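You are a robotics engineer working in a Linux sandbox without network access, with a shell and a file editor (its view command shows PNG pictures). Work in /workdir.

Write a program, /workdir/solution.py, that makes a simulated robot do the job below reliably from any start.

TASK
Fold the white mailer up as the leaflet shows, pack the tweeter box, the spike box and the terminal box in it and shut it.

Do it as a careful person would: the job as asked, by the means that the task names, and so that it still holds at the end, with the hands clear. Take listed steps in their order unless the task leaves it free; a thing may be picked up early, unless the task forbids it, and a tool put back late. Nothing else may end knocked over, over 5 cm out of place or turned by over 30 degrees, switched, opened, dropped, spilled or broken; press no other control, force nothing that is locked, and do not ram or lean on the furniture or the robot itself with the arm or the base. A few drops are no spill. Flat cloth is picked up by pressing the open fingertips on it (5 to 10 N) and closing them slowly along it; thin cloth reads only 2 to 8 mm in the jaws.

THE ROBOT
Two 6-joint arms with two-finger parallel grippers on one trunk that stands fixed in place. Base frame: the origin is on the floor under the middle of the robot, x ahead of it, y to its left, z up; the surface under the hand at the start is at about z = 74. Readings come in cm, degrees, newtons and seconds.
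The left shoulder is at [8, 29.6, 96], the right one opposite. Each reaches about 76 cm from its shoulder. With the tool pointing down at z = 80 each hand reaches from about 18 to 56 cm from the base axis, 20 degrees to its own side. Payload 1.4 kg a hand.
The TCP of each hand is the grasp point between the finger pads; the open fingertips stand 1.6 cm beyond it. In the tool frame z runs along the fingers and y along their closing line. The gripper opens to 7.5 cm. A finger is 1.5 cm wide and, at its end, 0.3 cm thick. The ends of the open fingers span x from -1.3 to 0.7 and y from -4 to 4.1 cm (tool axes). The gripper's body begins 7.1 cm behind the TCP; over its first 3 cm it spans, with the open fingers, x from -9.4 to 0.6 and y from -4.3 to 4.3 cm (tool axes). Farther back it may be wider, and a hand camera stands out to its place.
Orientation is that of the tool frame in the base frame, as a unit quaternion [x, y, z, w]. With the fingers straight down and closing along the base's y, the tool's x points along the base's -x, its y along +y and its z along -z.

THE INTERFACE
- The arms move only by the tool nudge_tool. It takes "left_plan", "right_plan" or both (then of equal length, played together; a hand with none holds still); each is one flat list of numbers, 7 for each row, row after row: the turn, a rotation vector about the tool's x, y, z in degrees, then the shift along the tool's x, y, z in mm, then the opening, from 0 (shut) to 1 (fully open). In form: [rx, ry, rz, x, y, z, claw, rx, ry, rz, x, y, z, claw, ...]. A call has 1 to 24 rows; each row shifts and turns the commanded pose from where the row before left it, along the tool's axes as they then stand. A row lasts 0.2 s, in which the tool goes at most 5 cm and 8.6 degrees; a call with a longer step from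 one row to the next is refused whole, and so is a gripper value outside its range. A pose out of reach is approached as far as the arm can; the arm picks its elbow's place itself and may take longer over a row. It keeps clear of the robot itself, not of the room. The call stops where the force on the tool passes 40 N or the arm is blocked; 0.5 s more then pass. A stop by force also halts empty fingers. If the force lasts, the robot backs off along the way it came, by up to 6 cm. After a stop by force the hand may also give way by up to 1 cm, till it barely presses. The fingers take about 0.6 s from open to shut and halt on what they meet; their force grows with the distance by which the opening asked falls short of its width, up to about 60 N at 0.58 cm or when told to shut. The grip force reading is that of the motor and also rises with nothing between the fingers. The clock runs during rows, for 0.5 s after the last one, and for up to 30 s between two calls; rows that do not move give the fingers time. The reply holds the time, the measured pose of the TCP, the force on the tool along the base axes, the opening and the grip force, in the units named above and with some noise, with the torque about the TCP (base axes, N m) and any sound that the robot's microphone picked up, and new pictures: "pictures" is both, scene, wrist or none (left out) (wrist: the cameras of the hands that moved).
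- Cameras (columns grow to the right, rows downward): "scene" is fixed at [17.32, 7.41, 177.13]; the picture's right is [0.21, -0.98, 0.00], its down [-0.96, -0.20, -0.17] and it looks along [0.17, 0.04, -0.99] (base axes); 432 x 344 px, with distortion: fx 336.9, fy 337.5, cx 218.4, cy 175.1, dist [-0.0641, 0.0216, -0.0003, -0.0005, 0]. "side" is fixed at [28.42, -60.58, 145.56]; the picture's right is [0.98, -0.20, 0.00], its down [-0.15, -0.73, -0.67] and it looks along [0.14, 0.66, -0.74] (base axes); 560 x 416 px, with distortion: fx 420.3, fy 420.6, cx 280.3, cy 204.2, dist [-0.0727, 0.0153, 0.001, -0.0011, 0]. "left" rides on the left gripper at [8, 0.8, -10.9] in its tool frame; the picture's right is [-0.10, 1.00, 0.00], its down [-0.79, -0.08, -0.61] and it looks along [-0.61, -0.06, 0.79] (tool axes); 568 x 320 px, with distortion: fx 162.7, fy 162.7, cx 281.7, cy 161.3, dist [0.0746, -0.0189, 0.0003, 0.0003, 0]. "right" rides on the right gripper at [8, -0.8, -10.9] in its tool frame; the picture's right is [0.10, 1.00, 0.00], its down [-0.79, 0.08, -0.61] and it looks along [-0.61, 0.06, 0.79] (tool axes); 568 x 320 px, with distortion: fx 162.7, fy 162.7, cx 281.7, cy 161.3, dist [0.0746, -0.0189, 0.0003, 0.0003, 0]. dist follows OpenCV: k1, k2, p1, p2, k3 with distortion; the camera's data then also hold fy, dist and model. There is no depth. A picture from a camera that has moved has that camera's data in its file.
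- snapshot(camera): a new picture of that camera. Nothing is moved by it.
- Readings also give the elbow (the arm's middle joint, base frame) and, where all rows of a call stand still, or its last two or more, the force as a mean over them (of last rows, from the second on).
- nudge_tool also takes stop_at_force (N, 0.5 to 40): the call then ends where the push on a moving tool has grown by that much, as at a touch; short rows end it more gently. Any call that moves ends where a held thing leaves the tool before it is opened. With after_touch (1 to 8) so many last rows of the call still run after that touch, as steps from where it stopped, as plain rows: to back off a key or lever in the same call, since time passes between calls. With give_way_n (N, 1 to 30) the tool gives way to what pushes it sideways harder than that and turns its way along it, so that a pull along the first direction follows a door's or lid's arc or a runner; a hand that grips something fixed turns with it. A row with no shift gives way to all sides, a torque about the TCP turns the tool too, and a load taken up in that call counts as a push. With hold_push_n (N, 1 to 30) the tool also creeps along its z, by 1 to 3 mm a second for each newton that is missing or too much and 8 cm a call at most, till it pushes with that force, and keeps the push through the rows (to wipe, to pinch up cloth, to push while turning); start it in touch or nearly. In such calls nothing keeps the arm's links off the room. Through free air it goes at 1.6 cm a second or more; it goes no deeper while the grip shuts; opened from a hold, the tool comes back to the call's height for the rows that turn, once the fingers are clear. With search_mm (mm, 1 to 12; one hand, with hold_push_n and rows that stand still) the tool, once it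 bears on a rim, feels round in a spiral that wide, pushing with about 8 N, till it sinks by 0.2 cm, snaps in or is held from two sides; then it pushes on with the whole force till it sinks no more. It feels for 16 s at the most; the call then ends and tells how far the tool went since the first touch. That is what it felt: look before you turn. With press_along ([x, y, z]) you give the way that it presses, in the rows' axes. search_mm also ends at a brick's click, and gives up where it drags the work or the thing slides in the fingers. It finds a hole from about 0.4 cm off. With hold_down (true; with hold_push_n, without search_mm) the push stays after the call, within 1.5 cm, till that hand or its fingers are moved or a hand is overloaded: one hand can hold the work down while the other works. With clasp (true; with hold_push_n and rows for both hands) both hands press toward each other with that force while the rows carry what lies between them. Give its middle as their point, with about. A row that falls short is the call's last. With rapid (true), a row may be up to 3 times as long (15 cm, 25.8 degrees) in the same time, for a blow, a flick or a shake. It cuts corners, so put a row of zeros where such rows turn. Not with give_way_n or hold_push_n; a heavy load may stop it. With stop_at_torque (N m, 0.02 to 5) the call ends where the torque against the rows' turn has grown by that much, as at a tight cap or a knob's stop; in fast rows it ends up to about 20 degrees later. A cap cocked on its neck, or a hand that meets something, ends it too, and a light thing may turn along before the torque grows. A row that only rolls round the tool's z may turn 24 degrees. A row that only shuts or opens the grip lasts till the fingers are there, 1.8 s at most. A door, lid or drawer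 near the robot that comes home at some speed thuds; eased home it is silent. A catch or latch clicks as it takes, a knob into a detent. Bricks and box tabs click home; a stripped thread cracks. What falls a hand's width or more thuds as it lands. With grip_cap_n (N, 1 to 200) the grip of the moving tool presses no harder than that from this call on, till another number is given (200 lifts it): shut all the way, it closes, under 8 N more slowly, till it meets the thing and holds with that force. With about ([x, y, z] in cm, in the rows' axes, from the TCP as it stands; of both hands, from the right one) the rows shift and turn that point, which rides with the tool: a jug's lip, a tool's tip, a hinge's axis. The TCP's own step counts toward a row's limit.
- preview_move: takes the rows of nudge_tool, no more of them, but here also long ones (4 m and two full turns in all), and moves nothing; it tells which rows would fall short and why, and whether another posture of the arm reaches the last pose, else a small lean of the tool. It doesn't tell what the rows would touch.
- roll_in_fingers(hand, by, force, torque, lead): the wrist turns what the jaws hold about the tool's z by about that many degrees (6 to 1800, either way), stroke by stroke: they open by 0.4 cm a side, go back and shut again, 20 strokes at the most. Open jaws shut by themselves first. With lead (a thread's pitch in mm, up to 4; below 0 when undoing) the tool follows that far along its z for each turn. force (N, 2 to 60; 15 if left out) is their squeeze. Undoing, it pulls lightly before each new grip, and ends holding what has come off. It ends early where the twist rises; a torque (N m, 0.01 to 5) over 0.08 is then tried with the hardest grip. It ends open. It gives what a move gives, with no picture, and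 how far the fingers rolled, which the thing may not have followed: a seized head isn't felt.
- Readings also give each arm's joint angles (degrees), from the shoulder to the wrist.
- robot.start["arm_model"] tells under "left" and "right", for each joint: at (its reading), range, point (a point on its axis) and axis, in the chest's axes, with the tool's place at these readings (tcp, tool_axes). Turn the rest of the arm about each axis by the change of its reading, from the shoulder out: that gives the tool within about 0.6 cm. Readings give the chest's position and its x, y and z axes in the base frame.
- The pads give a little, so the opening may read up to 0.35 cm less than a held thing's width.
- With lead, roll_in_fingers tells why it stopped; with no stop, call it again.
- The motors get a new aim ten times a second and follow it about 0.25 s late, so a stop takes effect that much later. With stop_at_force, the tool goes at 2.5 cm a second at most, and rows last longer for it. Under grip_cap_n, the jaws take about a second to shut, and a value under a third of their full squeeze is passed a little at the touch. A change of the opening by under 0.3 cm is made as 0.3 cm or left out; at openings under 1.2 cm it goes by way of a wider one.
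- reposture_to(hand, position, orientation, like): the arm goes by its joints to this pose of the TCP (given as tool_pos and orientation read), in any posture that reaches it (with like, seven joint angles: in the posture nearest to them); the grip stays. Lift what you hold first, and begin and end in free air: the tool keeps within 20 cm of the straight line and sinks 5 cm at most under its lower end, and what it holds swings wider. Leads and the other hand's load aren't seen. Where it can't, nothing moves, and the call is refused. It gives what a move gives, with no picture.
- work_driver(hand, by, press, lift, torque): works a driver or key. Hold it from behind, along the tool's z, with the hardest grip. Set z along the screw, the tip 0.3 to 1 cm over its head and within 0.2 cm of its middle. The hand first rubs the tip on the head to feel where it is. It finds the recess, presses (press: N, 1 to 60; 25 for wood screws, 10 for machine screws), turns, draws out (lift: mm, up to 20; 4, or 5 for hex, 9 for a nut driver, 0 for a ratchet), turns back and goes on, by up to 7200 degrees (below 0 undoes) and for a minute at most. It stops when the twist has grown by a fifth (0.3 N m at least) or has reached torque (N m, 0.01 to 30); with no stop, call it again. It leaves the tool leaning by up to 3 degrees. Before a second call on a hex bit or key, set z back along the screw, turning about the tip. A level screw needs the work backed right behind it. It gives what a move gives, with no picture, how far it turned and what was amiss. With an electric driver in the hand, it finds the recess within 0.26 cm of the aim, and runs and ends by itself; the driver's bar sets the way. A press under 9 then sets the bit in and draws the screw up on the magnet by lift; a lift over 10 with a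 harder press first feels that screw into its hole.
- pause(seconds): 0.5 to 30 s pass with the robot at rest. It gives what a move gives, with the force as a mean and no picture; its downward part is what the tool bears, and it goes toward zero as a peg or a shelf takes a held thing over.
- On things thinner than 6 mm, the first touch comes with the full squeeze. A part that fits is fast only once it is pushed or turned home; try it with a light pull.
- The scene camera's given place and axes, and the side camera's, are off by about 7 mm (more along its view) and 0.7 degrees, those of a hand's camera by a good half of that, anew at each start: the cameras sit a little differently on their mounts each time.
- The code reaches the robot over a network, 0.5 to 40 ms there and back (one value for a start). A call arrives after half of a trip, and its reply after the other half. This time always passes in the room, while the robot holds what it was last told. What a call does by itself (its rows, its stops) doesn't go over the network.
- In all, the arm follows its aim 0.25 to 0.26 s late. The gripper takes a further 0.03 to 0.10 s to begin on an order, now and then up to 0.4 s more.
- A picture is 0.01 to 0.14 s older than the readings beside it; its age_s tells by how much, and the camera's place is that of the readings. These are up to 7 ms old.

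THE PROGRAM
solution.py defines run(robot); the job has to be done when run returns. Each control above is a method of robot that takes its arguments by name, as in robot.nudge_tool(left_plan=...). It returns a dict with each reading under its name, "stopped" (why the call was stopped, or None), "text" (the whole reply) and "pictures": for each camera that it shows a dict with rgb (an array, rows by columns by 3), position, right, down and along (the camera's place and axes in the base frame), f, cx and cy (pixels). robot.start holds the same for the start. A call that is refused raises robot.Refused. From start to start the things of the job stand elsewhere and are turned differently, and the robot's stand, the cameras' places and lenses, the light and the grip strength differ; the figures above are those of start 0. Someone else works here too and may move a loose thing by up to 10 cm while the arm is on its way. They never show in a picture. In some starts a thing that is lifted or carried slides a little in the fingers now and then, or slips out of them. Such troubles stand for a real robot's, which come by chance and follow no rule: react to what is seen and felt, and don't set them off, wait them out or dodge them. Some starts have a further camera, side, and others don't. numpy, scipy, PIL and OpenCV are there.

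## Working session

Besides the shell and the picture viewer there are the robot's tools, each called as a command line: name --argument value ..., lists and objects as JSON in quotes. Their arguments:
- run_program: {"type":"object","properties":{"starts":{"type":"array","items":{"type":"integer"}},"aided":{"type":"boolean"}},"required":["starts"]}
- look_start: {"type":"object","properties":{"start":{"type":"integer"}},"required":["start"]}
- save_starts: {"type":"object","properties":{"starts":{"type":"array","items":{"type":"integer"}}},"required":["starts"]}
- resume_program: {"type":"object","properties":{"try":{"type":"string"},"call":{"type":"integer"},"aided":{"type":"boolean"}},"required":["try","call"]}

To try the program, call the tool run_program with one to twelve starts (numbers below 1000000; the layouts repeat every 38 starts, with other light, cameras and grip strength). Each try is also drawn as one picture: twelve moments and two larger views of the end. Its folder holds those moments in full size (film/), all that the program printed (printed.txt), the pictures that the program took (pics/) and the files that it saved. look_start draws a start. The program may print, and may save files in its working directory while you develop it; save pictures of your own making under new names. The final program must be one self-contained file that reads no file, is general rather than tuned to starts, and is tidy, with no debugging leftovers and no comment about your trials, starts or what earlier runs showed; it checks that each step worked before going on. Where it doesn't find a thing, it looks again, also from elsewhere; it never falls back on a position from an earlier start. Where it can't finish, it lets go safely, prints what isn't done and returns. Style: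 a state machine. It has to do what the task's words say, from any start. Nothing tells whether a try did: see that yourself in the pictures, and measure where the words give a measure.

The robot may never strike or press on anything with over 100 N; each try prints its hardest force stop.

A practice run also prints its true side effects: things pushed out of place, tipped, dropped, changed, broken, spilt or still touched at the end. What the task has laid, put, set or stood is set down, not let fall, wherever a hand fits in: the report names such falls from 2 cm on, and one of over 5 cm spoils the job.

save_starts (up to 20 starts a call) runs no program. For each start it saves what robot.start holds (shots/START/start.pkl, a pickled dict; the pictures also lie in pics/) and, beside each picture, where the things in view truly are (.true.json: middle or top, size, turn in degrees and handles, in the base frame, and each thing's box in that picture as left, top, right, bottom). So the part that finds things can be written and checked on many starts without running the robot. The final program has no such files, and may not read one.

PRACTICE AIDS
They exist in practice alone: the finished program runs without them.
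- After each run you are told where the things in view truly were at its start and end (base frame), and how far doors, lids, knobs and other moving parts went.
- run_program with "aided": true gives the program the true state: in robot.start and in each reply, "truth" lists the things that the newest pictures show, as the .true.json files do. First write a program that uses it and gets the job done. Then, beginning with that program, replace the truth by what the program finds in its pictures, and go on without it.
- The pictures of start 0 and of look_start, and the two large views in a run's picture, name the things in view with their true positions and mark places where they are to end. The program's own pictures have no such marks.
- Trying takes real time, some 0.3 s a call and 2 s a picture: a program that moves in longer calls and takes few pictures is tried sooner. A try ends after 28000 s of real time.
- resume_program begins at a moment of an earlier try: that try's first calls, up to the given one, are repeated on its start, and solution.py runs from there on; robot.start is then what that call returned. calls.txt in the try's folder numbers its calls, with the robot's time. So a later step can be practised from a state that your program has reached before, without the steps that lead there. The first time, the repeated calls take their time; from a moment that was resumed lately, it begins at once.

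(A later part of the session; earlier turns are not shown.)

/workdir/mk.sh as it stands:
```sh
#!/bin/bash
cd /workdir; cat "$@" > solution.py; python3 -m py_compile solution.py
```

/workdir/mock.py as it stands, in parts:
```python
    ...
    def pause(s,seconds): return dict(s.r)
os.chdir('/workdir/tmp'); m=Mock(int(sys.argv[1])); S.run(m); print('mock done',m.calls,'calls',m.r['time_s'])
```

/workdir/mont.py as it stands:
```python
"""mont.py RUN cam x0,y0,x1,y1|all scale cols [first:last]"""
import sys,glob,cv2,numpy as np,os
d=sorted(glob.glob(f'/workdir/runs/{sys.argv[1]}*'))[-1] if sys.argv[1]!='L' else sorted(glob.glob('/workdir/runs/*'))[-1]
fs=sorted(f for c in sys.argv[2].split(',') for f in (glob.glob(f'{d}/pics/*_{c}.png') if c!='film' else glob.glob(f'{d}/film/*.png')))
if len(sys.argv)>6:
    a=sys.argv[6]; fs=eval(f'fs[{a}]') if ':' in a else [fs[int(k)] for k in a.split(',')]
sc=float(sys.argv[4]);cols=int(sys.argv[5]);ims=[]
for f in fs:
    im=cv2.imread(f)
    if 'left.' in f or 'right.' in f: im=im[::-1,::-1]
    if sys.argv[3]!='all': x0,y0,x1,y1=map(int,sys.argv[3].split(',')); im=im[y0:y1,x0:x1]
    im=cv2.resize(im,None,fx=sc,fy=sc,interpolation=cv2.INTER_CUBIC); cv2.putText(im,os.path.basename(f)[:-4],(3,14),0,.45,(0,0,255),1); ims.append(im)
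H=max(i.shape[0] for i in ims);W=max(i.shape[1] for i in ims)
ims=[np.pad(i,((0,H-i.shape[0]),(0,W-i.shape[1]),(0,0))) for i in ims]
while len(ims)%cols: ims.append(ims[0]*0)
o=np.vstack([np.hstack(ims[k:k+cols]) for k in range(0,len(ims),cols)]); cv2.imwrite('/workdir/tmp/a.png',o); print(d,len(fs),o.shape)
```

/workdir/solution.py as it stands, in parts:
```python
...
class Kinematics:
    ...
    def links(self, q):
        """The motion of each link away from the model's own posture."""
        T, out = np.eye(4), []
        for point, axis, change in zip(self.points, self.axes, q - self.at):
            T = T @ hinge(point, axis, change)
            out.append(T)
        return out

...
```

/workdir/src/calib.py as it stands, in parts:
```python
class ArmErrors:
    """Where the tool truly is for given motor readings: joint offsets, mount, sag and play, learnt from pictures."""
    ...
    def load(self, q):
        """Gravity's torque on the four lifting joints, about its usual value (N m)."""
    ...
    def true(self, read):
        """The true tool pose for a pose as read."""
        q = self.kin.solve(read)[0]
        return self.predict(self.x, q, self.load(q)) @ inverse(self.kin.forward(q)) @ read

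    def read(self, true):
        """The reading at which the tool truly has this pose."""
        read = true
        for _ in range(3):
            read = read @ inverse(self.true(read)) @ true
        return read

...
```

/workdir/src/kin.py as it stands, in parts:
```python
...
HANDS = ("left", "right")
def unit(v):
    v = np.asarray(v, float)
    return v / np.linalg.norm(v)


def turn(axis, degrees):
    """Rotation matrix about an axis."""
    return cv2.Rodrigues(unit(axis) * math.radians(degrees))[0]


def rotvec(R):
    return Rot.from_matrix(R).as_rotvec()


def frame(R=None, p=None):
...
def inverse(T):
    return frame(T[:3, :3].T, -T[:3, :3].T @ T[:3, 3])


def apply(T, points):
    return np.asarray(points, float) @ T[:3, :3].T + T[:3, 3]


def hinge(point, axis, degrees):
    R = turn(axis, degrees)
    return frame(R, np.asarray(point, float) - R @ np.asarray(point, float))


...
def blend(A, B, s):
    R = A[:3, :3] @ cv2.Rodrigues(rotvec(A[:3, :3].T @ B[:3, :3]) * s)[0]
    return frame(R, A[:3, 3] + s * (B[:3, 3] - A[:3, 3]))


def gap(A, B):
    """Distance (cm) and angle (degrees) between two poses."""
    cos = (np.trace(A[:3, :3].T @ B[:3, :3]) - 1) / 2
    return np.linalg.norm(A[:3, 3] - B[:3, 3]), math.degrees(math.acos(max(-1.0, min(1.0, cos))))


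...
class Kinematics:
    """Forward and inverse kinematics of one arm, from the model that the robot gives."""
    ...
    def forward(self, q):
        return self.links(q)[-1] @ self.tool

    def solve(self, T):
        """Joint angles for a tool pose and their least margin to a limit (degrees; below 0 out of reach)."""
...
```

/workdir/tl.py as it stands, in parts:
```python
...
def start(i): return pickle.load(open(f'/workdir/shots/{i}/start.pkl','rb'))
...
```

View /workdir/tmp/a.png

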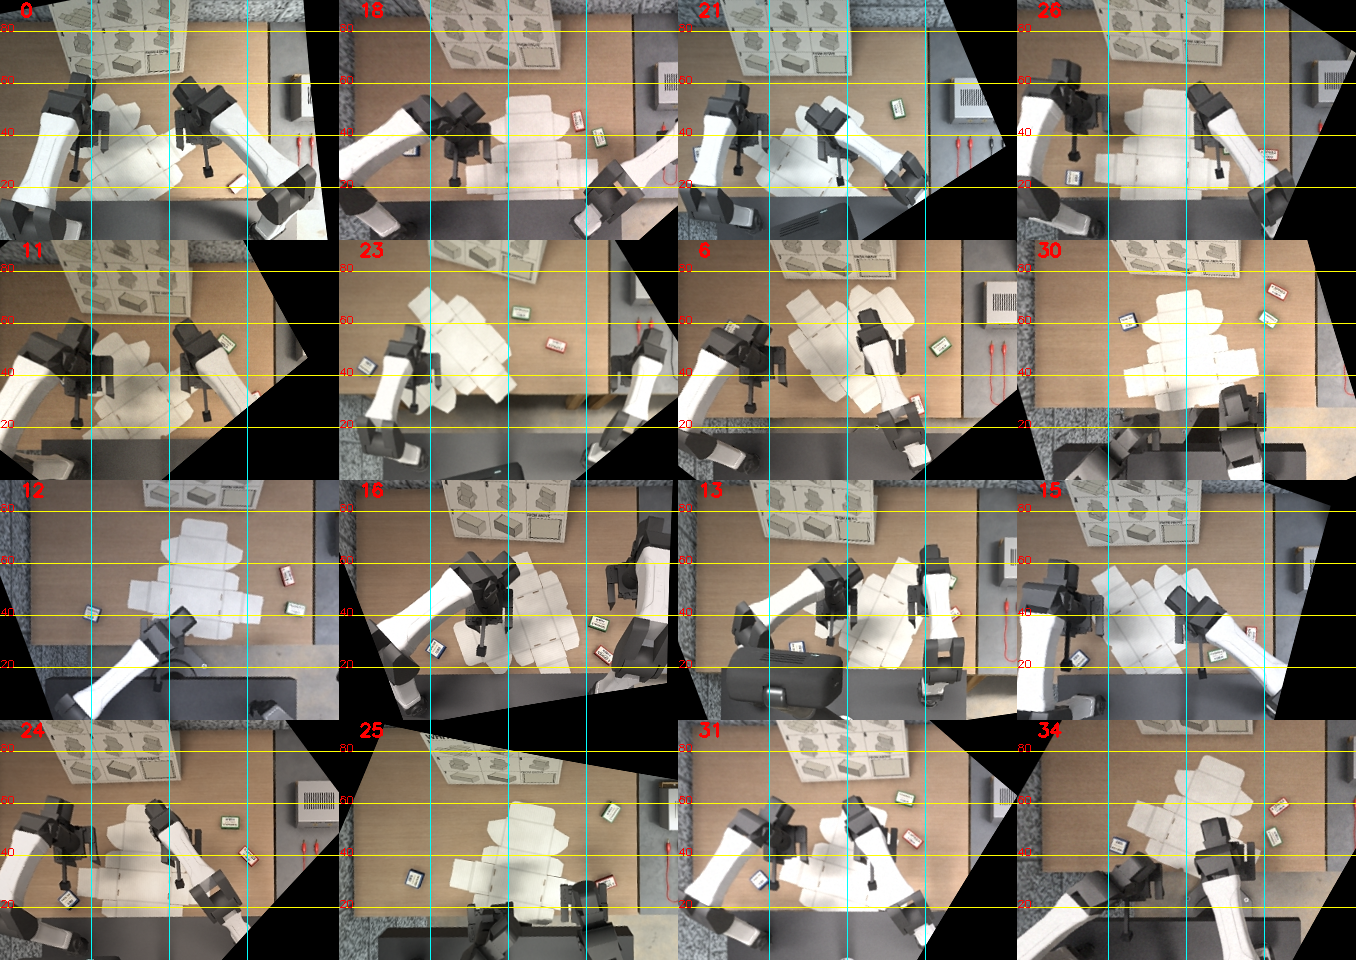

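```bash
cd /workdir; cat > src/mailer.py <<'E'


CARD = 0.3
SIDES = {"left": -1, "right": 1}


def blank_panels():
    """The flat blank, in cm about the middle of its base, y toward the lid: parent, hinge point, way out, outline."""
    def across(half, y0, y1):
        return [(-half, y0), (half, y0), (half, y1), (-half, y1)]

    tuck = [(8.7, 24.66), (8.7, 29.0), (8.45, 30.05), (7.5, 31.03), (6.4, 31.3)]
    panels = {
        "base": (None, None, None, across(10.33, -5.9, 5.9)),
        "front": ("base", (0, -5.9), -Y, across(9.99, -13.15, -5.9)),
        "back": ("base", (0, 5.9), Y, across(9.99, 5.9, 13.22)),
        "lid": ("back", (0, 13.22), Y, across(9.22, 13.22, 24.66)),
        "tuck": ("lid", (0, 24.66), Y, tuck + [(-x, y) for x, y in tuck[::-1]]),
    }
    ear = [(9.99, 6.15), (15.35, 6.15), (15.35, 11.35), (12.8, 12.8), (9.99, 12.95)]
    right = {
        "front ear": ("front", (9.99, -9.6), [(x, -y) for x, y in ear[::-1]]),
        "back ear": ("back", (9.99, 9.6), ear),
        "outer": ("base", (10.33, 0), [(10.33, -6.02), (17.63, -6.02), (17.63, 6.02), (10.33, 6.02)]),
        "top": ("outer", (17.63, 0), [(17.63, -6.02), (18.31, -5.6), (18.31, 5.6), (17.63, 6.02)]),
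        "inner": ("top", (18.31, 0), [(18.31, -5.6), (25.3, -5.3), (25.3, 5.3), (18.31, 5.6)]),
        "wing": ("lid", (9.22, 18.8), [(9.22, 13.5), (10.9, 13.96), (12.2, 14.6), (13.55, 15.8), (15.5, 18.3),
                                      (15.5, 21.7), (9.22, 23.95)]),
    }
    for side, s in SIDES.items():
        for name, (parent, (px, py), outline) in right.items():
            parent = f"{side} {parent}" if parent in right else parent
            panels[f"{side} {name}"] = (parent, (s * px, py), s * X, [(s * x, y) for x, y in outline[::s]])
    return panels


PANELS = blank_panels()
OUTLINES = {name: np.array([(x, y, CARD / 2) for x, y in panel[3]]) for name, panel in PANELS.items()}
CORNERS = np.vstack(list(OUTLINES.values()))


def panel_frames(folds):
    """For fold angles (degrees, 0 flat), the motion that takes each panel from the flat blank to its place."""
    frames = {}
    for name, (parent, point, out, _) in PANELS.items():
        if parent is None:
            frames[name] = np.eye(4)
        elif folds.get(name):
            frames[name] = frames[parent] @ hinge((*point, CARD / 2), np.cross(out, Z), folds[name])
        else:
            frames[name] = frames[parent]
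    return frames


def depth_inside(outline, points):
    """How far points lie inside a convex outline (below 0 outside)."""
    a = outline[:, :2]
    edge = np.roll(a, -1, 0) - a
    inward = np.c_[-edge[:, 1], edge[:, 0]] / np.linalg.norm(edge, axis=1)[:, None]
    return (np.asarray(points)[..., :2] @ inward.T - (a * inward).sum(1)).min(-1)
E
cat > src/rig.py <<'E'


JAWS = 7.5
TIP = 1.6


class Trouble(Exception):
    """A step that did not work."""


def aimed(z, x):
    """Tool orientation with the fingers along z and the camera's side toward x."""
    z = unit(z)
    x = unit(np.asarray(x, float) - z * (z @ np.asarray(x, float)))
    return np.column_stack([x, np.cross(z, x), z])


def tip_at(point, R, corner=(0.0, 0.0)):
    """Tool pose that puts a point of the fingers' end (x, y in the tool) at a place."""
    return frame(R, np.asarray(point, float) - R @ [corner[0], corner[1], TIP])


def standing(point, R):
    """Tool pose in which the shut fingers stand on a level surface at a place."""
    return tip_at(point, R, (0.6 if R[2, 0] < -0.02 else -0.8 if R[2, 0] > 0.02 else 0.0,
                             -0.3 * np.clip(R[2, 1] / 0.02, -1, 1)))


def shifted(T, x=0.0, y=0.0, z=0.0):
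    return frame(T[:3, :3], T[:3, 3] + [x, y, z])


def leaning(toward, degrees):
    """Direction of fingers that point down and, by so many degrees, toward a level direction."""
    return unit(toward) * math.sin(math.radians(degrees)) - Z * math.cos(math.radians(degrees))


class Arm:
    def __init__(self, name, start, chest):
        self.name = name
        self.kin = Kinematics(start["arm_model"][name], chest)
        self.errors = ArmErrors(self.kin)
        self.note(start)
        self.aim = self.reading
        self.claw = min(1.0, self.opening / JAWS)

    def note(self, reply):
        if self.name + "_tool_pos" in reply:
            self.reading = frame(Rot.from_quat(reply[self.name + "_orientation"]).as_matrix(), reply[self.name + "_tool_pos"])
            self.force = np.array(reply[self.name + "_force"], float)
            self.opening = reply[self.name + "_opening"]

    def margin(self, T):
        return self.kin.solve(T)[1]

    def outward(self, point):
        """The level direction from the arm's foot to a place."""
        return unit((np.asarray(point, float) - self.kin.points[0]) * [1, 1, 0])


class Rig:
    """Moves the arms. Poses are true ones, given in the frame `self.work`; a number in a way sets the opening (cm)."""
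    ROWS = 24

    def __init__(self, robot):
        self.robot = robot
        chest = frame(np.array(robot.start["chest axes"], float).T, robot.start["chest position"])
        self.arms = {hand: Arm(hand, robot.start, chest) for hand in HANDS}
        self.work = np.eye(4)

    def call(self, control, **arguments):
        reply = getattr(self.robot, control)(**arguments)
        for arm in self.arms.values():
            arm.note(reply)
        return reply

    def pose(self, hand):
        arm = self.arms[hand]
        return inverse(self.work) @ arm.errors.true(arm.reading)

    def aim(self, hand):
        arm = self.arms[hand]
        return inverse(self.work) @ arm.errors.true(arm.aim)

    def tip(self, hand):
        return apply(self.pose(hand), [0, 0, TIP])

    def force(self, hand):
        return self.work[:3, :3].T @ self.arms[hand].force

    def as_read(self, hand, T):
        return self.arms[hand].errors.read(self.work @ T)

    def rows(self, hand, way, step, swing):
        """Cuts a way into rows of aim and claw. A pair of pose and opening changes both together."""
        arm = self.arms[hand]
        T, claw, out = arm.aim, arm.claw, []
        for item in way if isinstance(way, list) else [way]:
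            goal, opening = item if isinstance(item, tuple) else (item, None) if np.ndim(item) else (None, item)
            T1 = T if goal is None else self.as_read(hand, goal)
            claw1 = claw if opening is None else min(1.0, max(0.0, opening / JAWS))
            distance, angle = gap(T, T1)
            n = max(1, math.ceil(distance / step), math.ceil(angle / swing))
            out += [(blend(T, T1, k / n), claw + (claw1 - claw) * k / n) for k in range(1, n + 1)]
            T, claw = T1, claw1
        return out

    def play(self, plans, **options):
        """Sends rows; the reply of the last call comes back."""
        count = max(len(plan) for plan in plans.values())
        for first in range(0, count, self.ROWS):
            arguments = dict(options)
            for hand, plan in plans.items():
                arm, numbers = self.arms[hand], []
                for k in range(first, min(count, first + self.ROWS)):
                    T, arm.claw = plan[min(k, len(plan) - 1)]
                    D = inverse(arm.aim) @ T
                    numbers += [*np.degrees(rotvec(D[:3, :3])), *(10 * D[:3, 3]), arm.claw]
                    arm.aim = T
                arguments[hand + "_plan"] = [float(v) for v in numbers]
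            reply = self.call("nudge_tool", **arguments)
            for hand in plans:
                if reply["stopped"] or "hold_push_n" in options or f"{hand} hand out of reach" in reply["text"]:
                    self.arms[hand].aim = self.arms[hand].reading
            if reply["stopped"]:
                break
        return reply

    def move(self, ways, step=3.0, swing=7.0, **options):
        return self.play({hand: self.rows(hand, way, step, swing) for hand, way in ways.items()}, **options)

    def swing_rows(self, hand, goals, opening):
        """Rows through free air that go evenly in the joints from pose to pose."""
        arm = self.arms[hand]
        T, fine = arm.aim, []
        for goal in goals:
            T1 = self.as_read(hand, goal)
            q0, q1 = arm.kin.solve(T)[0], arm.kin.solve(T1)[0]
            rest0, rest1 = inverse(arm.kin.forward(q0)) @ T, inverse(arm.kin.forward(q1)) @ T1
            n = max(2, math.ceil(np.abs(q1 - q0).max() / 1.5))
            for k in range(1, n + 1):
                P = arm.kin.forward(q0 + (q1 - q0) * k / n) @ blend(rest0, rest1, k / n)
                P[2, 3] = max(P[2, 3], T[2, 3] + (T1[2, 3] - T[2, 3]) * k / n - 0.5)
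                fine.append(P)
            T = T1
        poses, last = [], arm.aim
        for P, following in zip(fine, fine[1:]):
            distance, angle = gap(last, following)
            if distance > 4.2 or angle > 8.4:
                poses.append(P)
                last = P
        claw = arm.claw if opening is None else min(1.0, opening / JAWS)
        return [(P, claw) for P in poses + [T]]

    def travel(self, goals, opening=None):
        """Takes the hands through free air by way of the given poses."""
        reply = self.play({hand: self.swing_rows(hand, way if isinstance(way, list) else [way], opening)
                           for hand, way in goals.items()})
        if reply["stopped"]:
            raise Trouble("an arm met something on its way")
        return reply

    def settle(self, hand, T, tries=2, within=0.1, axes=(1, 1, 1)):
        """Makes up for what the soft arm falls short of a place."""
        for _ in range(tries):
            miss = (T[:3, 3] - self.pose(hand)[:3, 3]) * axes
            if np.linalg.norm(miss) < within:
                break
            self.move({hand: shifted(self.aim(hand), *miss)})

    def touch(self, hand, depth, force=4.0):
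        """Lowers a hand till it meets something; tells whether it did."""
        reply = self.move({hand: shifted(self.aim(hand), z=-depth)}, step=0.2, stop_at_force=force)
        return bool(reply["stopped"])

    def hold_down(self, hand, force):
        down = self.pose(hand)[:3, :3].T @ -Z
        arm = self.arms[hand]
        self.play({hand: [(arm.aim, arm.claw)] * 8}, hold_push_n=force, hold_down=True, press_along=[float(v) for v in down])
E
cat > exp/dev.py <<'E'


import pickle, os, sys, re, json
np.set_printoptions(precision=2, suppress=True, linewidth=170)
SHORT = lambda n: n[13:].replace(' wall top', ' top').replace('lid wing', 'wing').replace(' wall', '').replace(' flap', '')
class DevRig(Rig):
    n = 0; truth = (); t = 0
    def call(s, control, **a):
        r = Rig.call(s, control, **a); s.n += 1; s.t = r.get('time_s', s.t)
        if r.get('truth'): s.truth = r['truth']
        for l in r['text'].split('\n'):
            if not re.match(r'(time_s|chest|(left|right)(_| joints allow))', l) and 'as much as was asked' not in l and control == 'nudge_tool': print('  >>%d' % s.n, l[:200])
        return r
    def play(s, plans, **o):
        for h, p in plans.items():
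            m = min((s.arms[h].margin(T), k) for k, (T, g) in enumerate(p))
            if m[0] < 0: print('  !! margin', h, m, s.arms[h].kin.solve(p[m[1]][0])[0]); assert m[0] > -3
        return Rig.play(s, plans, **o)
    def __getstate__(s): return {k: v for k, v in s.__dict__.items() if k != 'robot'}
    def show(s, tag, h): print(' ', tag, h[0], 'tip', s.tip(h), 'aim', apply(s.aim(h), [0, 0, TIP]), 'F', s.force(h).round(1), 'g', s.arms[h].opening)
    def see(s, tag='', cam='scene', relocate=False):
        r = s.call('snapshot', camera=cam); T = {SHORT(t['name']): t for t in s.truth if t['name'].startswith('white mailer')}
        s.folds = {n: t['now'] for n, t in T.items() if 'now' in t}
        M = truth_pose(T); D = inverse(s.work) @ M
        print('#%d t=%.0f %s' % (s.n, s.t, tag), {n.replace('left ', 'L').replace('right ', 'R'): a for n, a in sorted(s.folds.items()) if abs(a) > .9}, 'd', D[:2, 3].round(1), '%.0f' % math.degrees(math.atan2(D[1, 0], D[0, 0])), 'tilt %s' % T['']['tilt'] if T[''].get('tilt') else '')
        if relocate: s.work = M
        return s.folds
def truth_pose(T):
    A = [(0, 0)]; B = [T['']['centre'][:2]]
    for n in ('front', 'back', 'left outer', 'right outer'):
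        if n in T: A.append(PANELS[n][1]); B.append(T[n]['pivot'][:2])
    A = np.array(A, float); B = np.array(B); a = A - A.mean(0); c = B - B.mean(0)
    th = np.degrees(np.arctan2((a[:, 0] * c[:, 1] - a[:, 1] * c[:, 0]).sum(), (a * c).sum())) if len(A) > 2 else T['']['yaw']
    R = turn(Z, th); return frame(R, np.r_[B.mean(0) - R[:2, :2] @ A.mean(0), 74])
def dev_rig(robot, st=28, name=None):
    if name:
        g = DevRig.__new__(DevRig); d = pickle.load(open(f'/workdir/tmp/ck_{name}.pkl', 'rb')); arms = d.pop('arms'); g.__dict__.update(d)
        s0 = pickle.load(open(f'/workdir/shots/{st}/start.pkl', 'rb')); g.robot = robot; g.arms = {}
        for h in HANDS:
            g.arms[h] = Arm(h, s0, frame(None, [0, 0, 96])); x, rest = arms[h]; g.arms[h].errors.x = x; g.arms[h].__dict__.update(rest)
        return g
    g = DevRig(robot)
    for h, x in pickle.load(open(f'/workdir/tmp/x{st}.pkl', 'rb')).items(): g.arms[h].errors.x = x
    return g
def checkpoint(g, name):
    d = g.__getstate__(); d['arms'] = {h: (a.errors.x, {k: v for k, v in a.__dict__.items() if k not in ('kin', 'errors')}) for h, a in g.arms.items()}
    pickle.dump(d, open(f'ck_{name}.pkl', 'wb')); print('CHECKPOINT', name, 'call', g.n)
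def cs(a): return math.cos(math.radians(a)), math.sin(math.radians(a))
MOCK = 'mock' in sys.argv[0]
E
cat > exp/f1.py <<'E'
def level_pose(x, y, yaw): return frame(turn(Z, yaw), [x, y, 74.0])
def yaw_of(T): return math.degrees(math.atan2(T[1, 0], T[0, 0]))
def pressing(g, hand, point):
    out = g.arms[hand].outward(point); return standing(point, aimed(leaning(out, 25), -out))
def drag(g, M, goal, edge=22.3):
    spots = np.array([(x, y, CARD) for x in np.arange(-24, 25, 2.0) for y in np.arange(-12, 31, 2.0)])
    spots = spots[np.max([depth_inside(o, spots) for o in OUTLINES.values()], 0) > 1.4]
    path = [blend(M, goal, s) for s in np.linspace(0, 1, 5)]
    P = np.array([apply(T, spots) for T in path]); best = None
    good = {}
    for h in HANDS:
        r = np.linalg.norm((P - g.arms[h].kin.points[0])[..., :2], axis=2)
        good[h] = np.minimum(np.minimum(52 - r.max(0), r.min(0) - 22), 2 * (P[..., 0].min(0) - max(edge + 1, 22)))
    sep = (P[:, :, None, 1] - P[:, None, :, 1]).min(0)
    score = np.minimum(np.minimum(good['left'][:, None], good['right'][None, :]), sep - 16)
    i, j = np.unravel_index(score.argmax(), score.shape); print('spots', spots[i], spots[j], score.max())
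    g.work = np.eye(4)
    W = {h: [shifted(pressing(g, h, P[2, k]), *(p - P[2, k])) for p in P[:, k]] for h, k in zip(HANDS, (i, j))}
    g.travel({h: shifted(W[h][0], z=4) for h in HANDS}, 0)
    g.move({h: [shifted(W[h][0], z=.5), shifted(W[h][0], z=-1.2)] for h in HANDS}, step=1.0)
    for h in HANDS: g.show('down', h)
    n = max(len(g.rows(h, [shifted(T, z=-1.2) for T in W[h]], 1.5, 5)) for h in HANDS)
    Ts = [blend(M, goal, s) for s in np.linspace(0, 1, n)]
    g.move({h: [shifted(W[h][0], *(apply(T, spots[k]) - P[0, k] - [0, 0, 1.2])) for T in Ts] for h, k in zip(HANDS, (i, j))})
    for h in HANDS: g.show('end', h)
    g.move({h: shifted(g.pose(h), z=6) for h in HANDS}, step=2)
def run(robot):
    g = dev_rig(robot); g.see(relocate=True); M = g.work
    for k, goal in enumerate([level_pose(35, 0, -45), level_pose(36, -3, 0)]):
        drag(g, M, goal); g.work = goal; g.see(relocate=True); M = goal if MOCK else g.work
    checkpoint(g, 'A')
E
cat > mx.sh <<'E'
#!/bin/bash
cd /workdir; ./mk.sh src/kin.py src/calib.py src/mailer.py src/rig.py exp/dev.py $(for f in ${1//,/ }; do echo exp/$f.py; done); python3 mock.py ${2:-28} 2>&1 | grep -a '!!\|Error\|line \|mock done\|spots'
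E
python3 - <<'E'
s=open('/workdir/mock.py').read()
s=s.replace("os.chdir('/workdir/tmp')","os.makedirs('/workdir/tmp/mock',exist_ok=True); os.chdir('/workdir/tmp/mock')")
open('/workdir/mock.py','w').write(s)
E
./mx.sh f1
```

```text
spots [-12.   10.    0.3] [14.  -2.   0.3] 9.147174477709378
spots [-2.  16.   0.3] [  8.  -10.    0.3] 9.429194598401864
mock done 8 calls 15.600000000000001
```

run_program --starts '[28]' --aided true

```text
start 28: the program ran to its end; ended at 18 s after 11 calls; force stops 0; side effects: none; picture: runs/021_start28/film.png
truly, at the start (base frame, cm): white mailer middle [35.5, 1.8, 74.1], turned -90.0 degrees; tweeter box middle [50.2, 34.7, 74.9], turned 11.0 degrees; white mailer inside top [35.9, 1.8, 74.3], turned -90.0 degrees; spike box middle [58.6, -23.6, 74.8], turned 80.0 degrees; terminal box middle [41.7, -29.9, 74.8], turned 43.0 degrees; white mailer left outer wall middle [35.4, 15.8, 74.1], turned to -0.0 degrees (shut 90.0, open 0.0); white mailer left front ear middle [26.0, 14.4, 74.1], turned to -0.0 degrees (shut 90.0, open 0.0); white mailer left wall top middle [35.4, 19.8, 74.1], turned to 0.0 degrees (shut 90.0, open 0.0); red lead middle [36.4, -63.0, 74.3]; white mailer front wall middle [25.9, 1.8, 74.1], turned to -0.0 degrees (shut 90.0, open 0.0); white mailer left back ear middle [44.8, 14.5, 74.1], turned to 0.0 degrees (shut 90.0, open 0.0); white mailer left inner wall middle [35.4, 23.7, 74.1], turned to 0.0 degrees (shut 90.0, open 0.0); white mailer back wall middle [45.0, 1.8, 74.1], turned to -0.0 degrees (shut 90.0, open 0.0); red plug middle [48.8, -60.6, 74.7], turned -90.0 degrees; red plug middle [48.8, -65.4, 74.7], turned -90.0 degrees; white mailer right front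 ear middle [26.1, -10.9, 74.1], turned to -0.0 degrees (shut 90.0, open 0.0)
truly, at the end (base frame, cm): white mailer middle [39.2, 0.1, 74.2], turned -27.0 degrees; tweeter box middle [50.2, 34.7, 74.9], turned 11.0 degrees; white mailer inside top [39.4, 0.5, 74.3], turned -27.0 degrees; spike box middle [58.6, -23.6, 74.8], turned 80.0 degrees; terminal box middle [41.7, -29.9, 74.8], turned 43.0 degrees; white mailer left back ear middle [32.2, 14.3, 74.2], turned to 0.0 degrees (shut 90.0, open 0.0); white mailer right front ear middle [46.2, -14.0, 74.2], turned to 0.1 degrees (shut 90.0, open 0.0); white mailer left outer wall middle [26.7, 6.5, 74.2], turned to -0.0 degrees (shut 90.0, open 0.0); white mailer left wall top middle [23.2, 8.3, 74.2], turned to 0.1 degrees (shut 90.0, open 0.0); white mailer front wall middle [34.9, -8.3, 74.2], turned to 0.0 degrees (shut 90.0, open 0.0); white mailer left lid wing middle [37.2, 22.4, 74.2], turned to 0.2 degrees (shut 90.0, open 0.0); white mailer right outer wall middle [51.7, -6.3, 74.2], turned to 0.0 degrees (shut 90.0, open 0.0); white mailer left inner wall middle [19.7, 10.1, 74.2], turned to 0.1 degrees (shut 90.0, open 0.0); white mailer right wall top middle [55.2, -8.1, 74.2], turned to 0.3 degrees (shut 90.0, open 0.0); white mailer back wall middle [43.6, 8.6, 74.2], turned to -0.0 degrees (shut 90.0, open 0.0); white mailer right inner wall middle [58.7, -9.9, 74.2], turned to 0.1 degrees (shut 90.0, open 0.0)
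truly, parts that move: white mailer left outer wall turns from 90 (shut) to 0 (open) degrees: -0 at the start, -0 to -0 on the way, -0 at the end; white mailer left front ear turns from 90 (shut) to 0 (open) degrees: -0 at the start, -0 to 0.1 on the way, 0.1 at the end; white mailer left wall top turns from 90 (shut) to 0 (open) degrees: 0 at the start, 0 to 0.1 on the way, 0.1 at the end; white mailer front wall turns from 90 (shut) to 0 (open) degrees: -0 at the start, -0 to 0.1 on the way, 0 at the end; white mailer left back ear turns from 90 (shut) to 0 (open) degrees: 0 at the start, 0 to 0.1 on the way, 0 at the end; white mailer left inner wall turns from 90 (shut) to 0 (open) degrees: 0 at the start, 0 to 0.1 on the way, 0.1 at the end; white mailer back wall turns from 90 (shut) to 0 (open) degrees: -0 at the start, -0.1 to -0 on the way, -0 at the end; white mailer right front ear turns from 90 (shut) to 0 (open) degrees: -0 at the start, -0 to 0.1 on the way, 0.1 at the end
#1 t=0  {} d [35.5  1.8] -90 
spots [-12.   10.    0.3] [14.  -2.   0.3] 9.147174477709378
  down l tip [46.19 13.38 74.42] aim [45.93 13.63 73.35] F [-0.2  0.2  5.8] g 0.0
  down r tip [ 34.19 -11.77  74.72] aim [ 34.04 -11.97  73.35] F [-3.6 -3.3 14.7] g 0.0
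  end l tip [36.64 14.84 74.48] aim [34.09 15.35 73.35] F [ 1.7 -0.9  3.2] g 0.0
  end r tip [ 42.16 -10.59  74.69] aim [ 43.97 -11.06  73.35] F [-4.8 -1.1  7. ] g 0.0
#6 t=9  {} d [-0.   3.5] -23 
spots [-6.  16.   0.3] [  8.  -10.    0.3] 5.137271624224873
  down l tip [50.76 13.66 74.46] aim [50.55 13.83 73.35] F [-1.7  0.   3.3] g 0.0
  down r tip [31.74 -8.12 74.7 ] aim [31.61 -8.39 73.35] F [-3.  -3.3 13.2] g 0.0
  >>9 left hand out of reach, approached as far as the arm can: row 18 (row 18: the arm would meet the robot's body; short by 0.8 cm and 0.0 degrees)
  end l tip [33.84 12.67 74.45] aim [33.84 12.67 74.45] F [2.  0.  2.6] g 0.0
  end r tip [ 43.95 -11.55  74.71] aim [ 44.48 -12.74  73.35] F [-3.4 -0.6  6.8] g 0.0
#11 t=18  {} d [3.2 3.1] -27 
CHECKPOINT A call 11
```

```bash
cd /workdir; cp $(ls -d runs/* | tail -1)/ck_*.pkl tmp/; python3 mont.py L film all 0.8 3 -3:
```

```text
/workdir/runs/021_start28 3 (320, 1536, 3)
```

View /workdir/tmp/a.png

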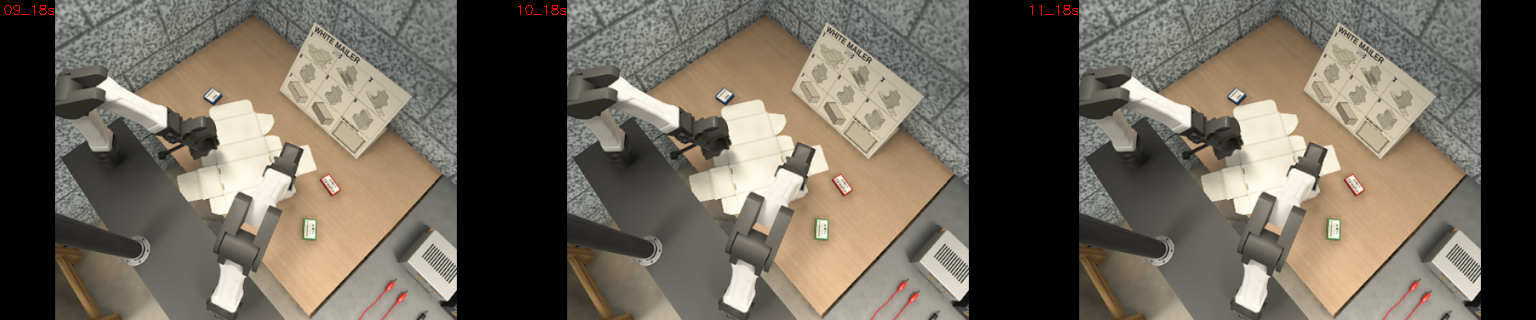

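```bash
cd /workdir; cat > exp/p1.py <<'E'
def rows_of(T, poses):
    out = []
    for P in poses:
        D = inverse(T) @ P; out += [*np.degrees(rotvec(D[:3, :3])), *(10 * D[:3, 3]), 0]; T = P
    return [float(v) for v in out]
def run(robot):
    g = dev_rig(robot); rng = np.random.default_rng(0)
    g.travel({'left': frame(aimed(-Z, -X), [30, 45, 92]), 'right': frame(aimed(-Z, -X), [36, -25, 92])}, 0)
    out = []
    def rand(h, p):
        o = g.arms[h].outward(p); z = leaning(turn(Z, rng.uniform(-90, 90)) @ o, rng.uniform(0, 60))
        return frame(aimed(z, -o) @ turn(Z, rng.uniform(-110, 110)), p)
    k = 0
    while k < (4 if MOCK else 150):
        T = rand('right', [42, rng.uniform(-40, 5), rng.uniform(76, 98)])
        P = [shifted(T, x=-1.5 * j) for j in range(23)]
        P = [p for p, ok in zip(P, np.cumprod([g.arms['right'].margin(p) > 1 for p in P])) if ok]
        if len(P) < 12: continue
        k += 1
        if MOCK: continue
        r = robot.preview_move(right_plan=rows_of(g.arms['right'].aim, P)); out.append(('body', P, None, r['text']))
        if k < 3: print(r['text'])
    g.travel({'left': frame(aimed(-Z, -X), [36, 25, 92])}, 0)
    k = 0
    while k < (4 if MOCK else 250):
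        L = rand('left', [rng.uniform(30, 46), rng.uniform(0, 10), rng.uniform(76, 90)])
        if g.arms['left'].margin(L) < 2: continue
        T = rand('right', [rng.uniform(30, 46), -22, rng.uniform(76, 90)])
        P = [shifted(T, y=1.5 * j) for j in range(23)]
        P = [p for p, ok in zip(P, np.cumprod([g.arms['right'].margin(p) > 1 for p in P])) if ok]
        if len(P) < 16: continue
        k += 1
        if MOCK: continue
        r = robot.preview_move(right_plan=rows_of(g.arms['right'].aim, P), left_plan=rows_of(g.arms['left'].aim, [L] * len(P))); out.append(('arm', P, L, r['text']))
        if k < 3: print(r['text'])
    pickle.dump(out, open('probe.pkl', 'wb'))
E
./mx.sh p1
```

```text
mock done 2 calls 4.6000000000000005
```

run_program --starts '[28]' --aided true

```text
start 28: the program ran to its end; ended at 20 s after 402 calls; force stops 0; side effects: none; picture: runs/022_start28/film.png
truly, at the start (base frame, cm): white mailer middle [35.5, 1.8, 74.1], turned -90.0 degrees; tweeter box middle [50.2, 34.7, 74.9], turned 11.0 degrees; white mailer inside top [35.9, 1.8, 74.3], turned -90.0 degrees; spike box middle [58.6, -23.6, 74.8], turned 80.0 degrees; terminal box middle [41.7, -29.9, 74.8], turned 43.0 degrees; white mailer left outer wall middle [35.4, 15.8, 74.1], turned to -0.0 degrees (shut 90.0, open 0.0); white mailer left front ear middle [26.0, 14.4, 74.1], turned to -0.0 degrees (shut 90.0, open 0.0); white mailer left wall top middle [35.4, 19.8, 74.1], turned to 0.0 degrees (shut 90.0, open 0.0); red lead middle [36.4, -63.0, 74.3]; white mailer front wall middle [25.9, 1.8, 74.1], turned to -0.0 degrees (shut 90.0, open 0.0); white mailer left back ear middle [44.8, 14.5, 74.1], turned to 0.0 degrees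 (shut 90.0, open 0.0); white mailer left inner wall middle [35.4, 23.7, 74.1], turned to 0.0 degrees (shut 90.0, open 0.0); white mailer back wall middle [45.0, 1.8, 74.1], turned to -0.0 degrees (shut 90.0, open 0.0); red plug middle [48.8, -60.6, 74.7], turned -90.0 degrees; red plug middle [48.8, -65.4, 74.7], turned -90.0 degrees; white mailer right front ear middle [26.1, -10.9, 74.1], turned to -0.0 degrees (shut 90.0, open 0.0)
truly, at the end (base frame, cm): white mailer middle [35.5, 1.8, 74.1], turned -90.0 degrees; tweeter box middle [50.2, 34.7, 74.9], turned 11.0 degrees; white mailer inside top [35.9, 1.8, 74.3], turned -90.0 degrees; spike box middle [58.6, -23.6, 74.8], turned 80.0 degrees; terminal box middle [41.7, -29.9, 74.8], turned 43.0 degrees; white mailer left inner wall middle [35.4, 23.7, 74.1], turned to 0.0 degrees (shut 90.0, open 0.0); white mailer right inner wall middle [35.5, -20.1, 74.1], turned to 0.0 degrees (shut 90.0, open 0.0); white mailer left wall top middle [35.4, 19.8, 74.1], turned to 0.0 degrees (shut 90.0, open 0.0); white mailer right wall top middle [35.5, -16.2, 74.1], turned to 0.0 degrees (shut 90.0, open 0.0); white mailer left outer wall middle [35.4, 15.8, 74.1], turned to -0.0 degrees (shut 90.0, open 0.0); white mailer right outer wall middle [35.5, -12.2, 74.1], turned to -0.0 degrees (shut 90.0, open 0.0); white mailer left back ear middle [44.8, 14.5, 74.1], turned to 0.0 degrees (shut 90.0, open 0.0); white mailer left front ear middle [26.0, 14.4, 74.1], turned to -0.0 degrees (shut 90.0, open 0.0); white mailer right back ear middle [44.9, -10.8, 74.1], turned to 0.0 degrees (shut 90.0, open 0.0); white mailer right front ear middle [26.1, -10.9, 74.1], turned to -0.0 degrees (shut 90.0, open 0.0); white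 mailer left lid wing middle [54.4, 13.8, 74.1], turned to 0.0 degrees (shut 90.0, open 0.0)
truly, parts that move: white mailer left outer wall turns from 90 (shut) to 0 (open) degrees: -0 at the start, -0 to -0 on the way, -0 at the end; white mailer left front ear turns from 90 (shut) to 0 (open) degrees: -0 at the start, -0 to -0 on the way, -0 at the end; white mailer left wall top turns from 90 (shut) to 0 (open) degrees: 0 at the start, 0 to 0 on the way, 0 at the end; white mailer front wall turns from 90 (shut) to 0 (open) degrees: -0 at the start, -0 to -0 on the way, -0 at the end; white mailer left back ear turns from 90 (shut) to 0 (open) degrees: 0 at the start, 0 to 0 on the way, 0 at the end; white mailer left inner wall turns from 90 (shut) to 0 (open) degrees: 0 at the start, 0 to 0 on the way, 0 at the end; white mailer back wall turns from 90 (shut) to 0 (open) degrees: -0 at the start, -0 to -0 on the way, -0 at the end; white mailer right front ear turns from 90 (shut) to 0 (open) degrees: -0 at the start, -0 to -0 on the way, -0 at the end
right hand would fall short: row 18, 19, 20, 21, 22, 23 (row 18: the arm would meet the robot's body; short by 1.4 cm and 0.0 degrees; no clear posture reaches the last pose from here)
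every row is in reach
right hand would fall short: row 21, 22, 23 (row 21: the arm would meet the other arm; short by 1.8 cm and 0.0 degrees; another posture of the arm reaches the last pose)
every row is in reach
```

```bash
cd /workdir; cat > tmp/probe.py <<'E'
import sys; sys.path.insert(0,'/workdir')
from solution import *
import tl
st=tl.start(28); K={h:Kinematics(st['arm_model'][h],frame(None,[0,0,96])) for h in HANDS}
D=pickle.load(open('/workdir/runs/022_start28/probe.pkl','rb'))
names=['finger','body','motor','stick','cam','j5','link4','fore','upper']
def pts(h,T):
    k=K[h]; q=k.solve(T)[0]; L=k.links(q); p=k.points; s=1 if h=='left' else -1
    line=lambda a,b,n: np.linspace(a,b,n)
    w=apply(T,k.wrist_in_tool); j4=apply(L[2],p[3]); j5=apply(L[3],p[4]); el=apply(L[1],p[2])
    G=[apply(T,line([0,0,1],[-2,0,-4],4)),apply(T,[[x,y,-7.5] for x in(-7.4,-4.4,-1.4) for y in(-2.3,0,2.3)]),apply(T,line([-4.4,0,-9],[-4.4,0,-17],5)),apply(T,line([0,0,-12],[6,.6*s,-11.6],4)),apply(T,[[8.3,.8*s,-11.3]]),line(w,w+(j5-w)*1.6,3),line(j4,j5,4),line(el,j4,10),line(apply(L[0],p[1]),el,8)]
    return np.vstack(G),np.concatenate([[i]*len(g) for i,g in enumerate(G)])
B=[];A=[];other=0
for kind,P,L,text in D:
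    m=re.search(r'right hand would fall short: row (\d+)[^(]*\(row \d+: ([^;]*); short by ([\d.]+) cm',text)
    if not m or 'left hand' in text: other+=1; continue
    j=int(m[1])-1
    if j<1: continue
    T=blend(P[j],P[j-1],min(1.3,float(m[3])/1.5))
    if 'body' in m[2]: B.append(pts('right',T))
    elif 'other arm' in m[2] and L is not None: A.append((pts('right',T),pts('left',L)))
    else: print(m[2])
print(len(B),len(A),other)
def dbox(P,b): return np.hypot(np.maximum(P[:,0]-b[0],0),np.maximum(np.maximum(b[1]-P[:,2],P[:,2]-b[2]),0))
def fb(x,full=False):
    o=[]
    for P,g in B:
        d=dbox(P,x[:3])-x[3:][g]; d[g==8]=99; o.append((d.min(),g[d.argmin()]))
    return np.array(o) if full else np.r_[np.array(o)[:,0],(x-x0)*.1]
x0=np.r_[13,84,90,2,3,3.5,1,2.5,3.5,3.5,3.5,3.5]
x=least_squares(fb,x0,loss='soft_l1',f_scale=.4).x; o=fb(x,True); print('plate',x[:3],dict(zip(names,x[3:].round(1))),np.percentile(o[:,0],[1,10,50,90,99]),np.bincount(o[:,1].astype(int)))
for (P,g),(d,k) in zip(B,o):
    if abs(d)>1.2: print('  ',d.round(1),names[int(k)],'cam',P[g==4][0],'tip',P[0])
DA=[(np.linalg.norm(a[0][:,None]-b[0][None],axis=2),a[1],b[1]) for a,b in A]
def fa(x,full=False):
    o=[]
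    for d,g,h in DA:
        e=d-x[g][:,None]-x[h][None]; i,j=np.unravel_index(e.argmin(),e.shape); o.append((e.min(),g[i],h[j]))
    return np.array(o) if full else np.r_[np.array(o)[:,0],(x-x0)*.1]
x0=x0[3:]; x=least_squares(fa,x0,loss='soft_l1',f_scale=.4).x; o=fa(x,True); print('arms',dict(zip(names,x.round(1))),np.percentile(o[:,0],[1,10,50,90,99]),np.bincount(o[:,1:].astype(int).ravel()))
E
python3 tmp/probe.py
```

```text
the arm can't take that pose from this posture
the arm can't take that pose from this posture
the arm can't take that pose from this posture
113 195 86
plate [22.66 80.65 97.26] {'finger': np.float64(0.0), 'body': np.float64(0.0), 'motor': np.float64(0.0), 'stick': np.float64(0.0), 'cam': np.float64(0.0), 'j5': np.float64(0.0), 'link4': np.float64(0.0), 'fore': np.float64(0.6), 'upper': np.float64(3.5)} [-0. -0. -0. -0. -0.] [89  6  0  0 11  4  2  1]
arms {'finger': np.float64(0.1), 'body': np.float64(1.8), 'motor': np.float64(-0.1), 'stick': np.float64(0.1), 'cam': np.float64(1.2), 'j5': np.float64(4.0), 'link4': np.float64(4.3), 'fore': np.float64(2.3), 'upper': np.float64(4.8)} [-2.28 -1.21 -0.    0.91  1.81] [ 10  97   0   5  33 163  71   9   2]
```

```bash
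cd /workdir; python3 - <<'E'
s=open('tmp/probe.py').read()
s=s.replace("def dbox(P,b): return np.hypot(np.maximum(P[:,0]-b[0],0),np.maximum(np.maximum(b[1]-P[:,2],P[:,2]-b[2]),0))","def dbox(P,b):\n    u=P[:,0]-b[0]; v=np.maximum(b[1]-P[:,2],P[:,2]-b[2]); return np.hypot(np.maximum(u,0),np.maximum(v,0))+np.minimum(np.maximum(u,v),0)")
s=s.replace("dict(zip(names,x[3:].round(1)))","x[3:]").replace("dict(zip(names,x.round(1)))","x")
s=s.replace("line(w,w+(j5-w)*1.6,3)","line(w,w+(j5-w)*1.45,3)")
s+='''
print(names); print('j5 offset', np.linalg.norm(K['right'].points[4]-apply(K['right'].tool,K['right'].wrist_in_tool)))
import matplotlib
'''
s=s.replace("import matplotlib\n","")
s+='''
im=np.full((600,800,3),255,np.uint8); col={4:(0,0,255),1:(0,160,0),5:(255,0,0),6:(255,0,255),0:(0,0,0),2:(0,200,200)}
for P,g in B:
    i=np.where(g<7)[0]; i=i[P[i,0].argmin()]; cv2.circle(im,(int(P[i,0]*20),int((112-P[i,2])*14)),3,col.get(g[i],(99,99,99)),-1); cv2.circle(im,(int(P[i,0]*20),int((112-P[i,2])*14)),6,(0,0,0),1) if abs(P[i,1]+30)<9 else 0
for x in range(0,40,5): cv2.putText(im,str(x),(x*20,590),0,.4,(0,0,0))
for z in range(70,112,5): cv2.putText(im,str(z),(0,(112-z)*14),0,.4,(0,0,0))
cv2.imwrite('/workdir/tmp/a.png',im[:,:640])
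'''
open('tmp/probe.py','w').write(s)
E
python3 tmp/probe.py | tail -25
```

```text
   -2.8 cam cam [  4.96 -16.42  87.66] tip [ 18.9  -20.03  83.97]
   2.5 finger cam [ 11.64 -30.72 103.53] tip [ 20.29 -32.36  91.56]
   5.6 finger cam [  7.19 -36.54 107.95] tip [ 13.3  -30.91  95.63]
   -1.8 cam cam [ 13.35 -19.13  88.69] tip [17.32 -8.11 79.54]
   -3.1 cam cam [ 12.67 -24.4   87.37] tip [ 26.47 -24.51  81.87]
   -2.0 finger cam [ 12.35 -21.23 101.97] tip [ 15.73 -22.34  87.55]
   1.3 body cam [ 20.94 -22.28  93.41] tip [ 19.42 -17.48  79.43]
   -1.3 finger cam [ 14.59 -26.3   90.85] tip [ 16.45 -12.2   86.56]
   3.8 finger cam [ 13.98 -30.11  99.92] tip [ 21.61 -26.7   87.64]
   -1.3 finger cam [  0.56 -12.48  94.04] tip [12.68 -5.67 88.78]
   -1.8 cam cam [ 6.71 -3.77 88.71] tip [19.64 -0.54 82.14]
   6.0 finger cam [  9.92 -24.7   99.41] tip [ 23.31 -28.49  94.21]
   5.4 finger cam [  1.98 -24.68 103.51] tip [ 14.19 -27.39  95.47]
   2.8 finger cam [ 11.87 -23.99  99.99] tip [ 22.28 -18.37  91.  ]
   4.9 finger cam [ 12.37 -34.58  99.18] tip [ 23.81 -39.54  91.09]
   -1.3 cam cam [ 5.07 -4.53 89.14] tip [ 18.02 -10.29  84.68]
   5.6 finger cam [  8.89 -33.02 109.08] tip [ 12.63 -27.87  95.66]
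   3.8 cam cam [ 14.17 -26.34  94.31] tip [ 23.95 -23.7   83.43]
   2.7 cam cam [ 14.01 -31.52  93.23] tip [ 28.35 -27.78  92.12]
   -1.3 finger cam [ 3.93 -2.62 89.44] tip [17.79 -6.34 85.62]
   1.2 cam cam [ 11.78 -24.5   91.72] tip [ 26.05 -26.94  88.38]
   -1.4 finger cam [ 14.77 -37.49 101.6 ] tip [ 16.4  -30.8   88.43]
arms [-0.19  1.77  1.33 -0.04  1.05  4.29  4.48  2.41  4.72] [-2.2  -1.05 -0.01  0.95  1.87] [  8  89   0   4  34 176  69   8   2]
['finger', 'body', 'motor', 'stick', 'cam', 'j5', 'link4', 'fore', 'upper']
j5 offset 3.95318181085213
```

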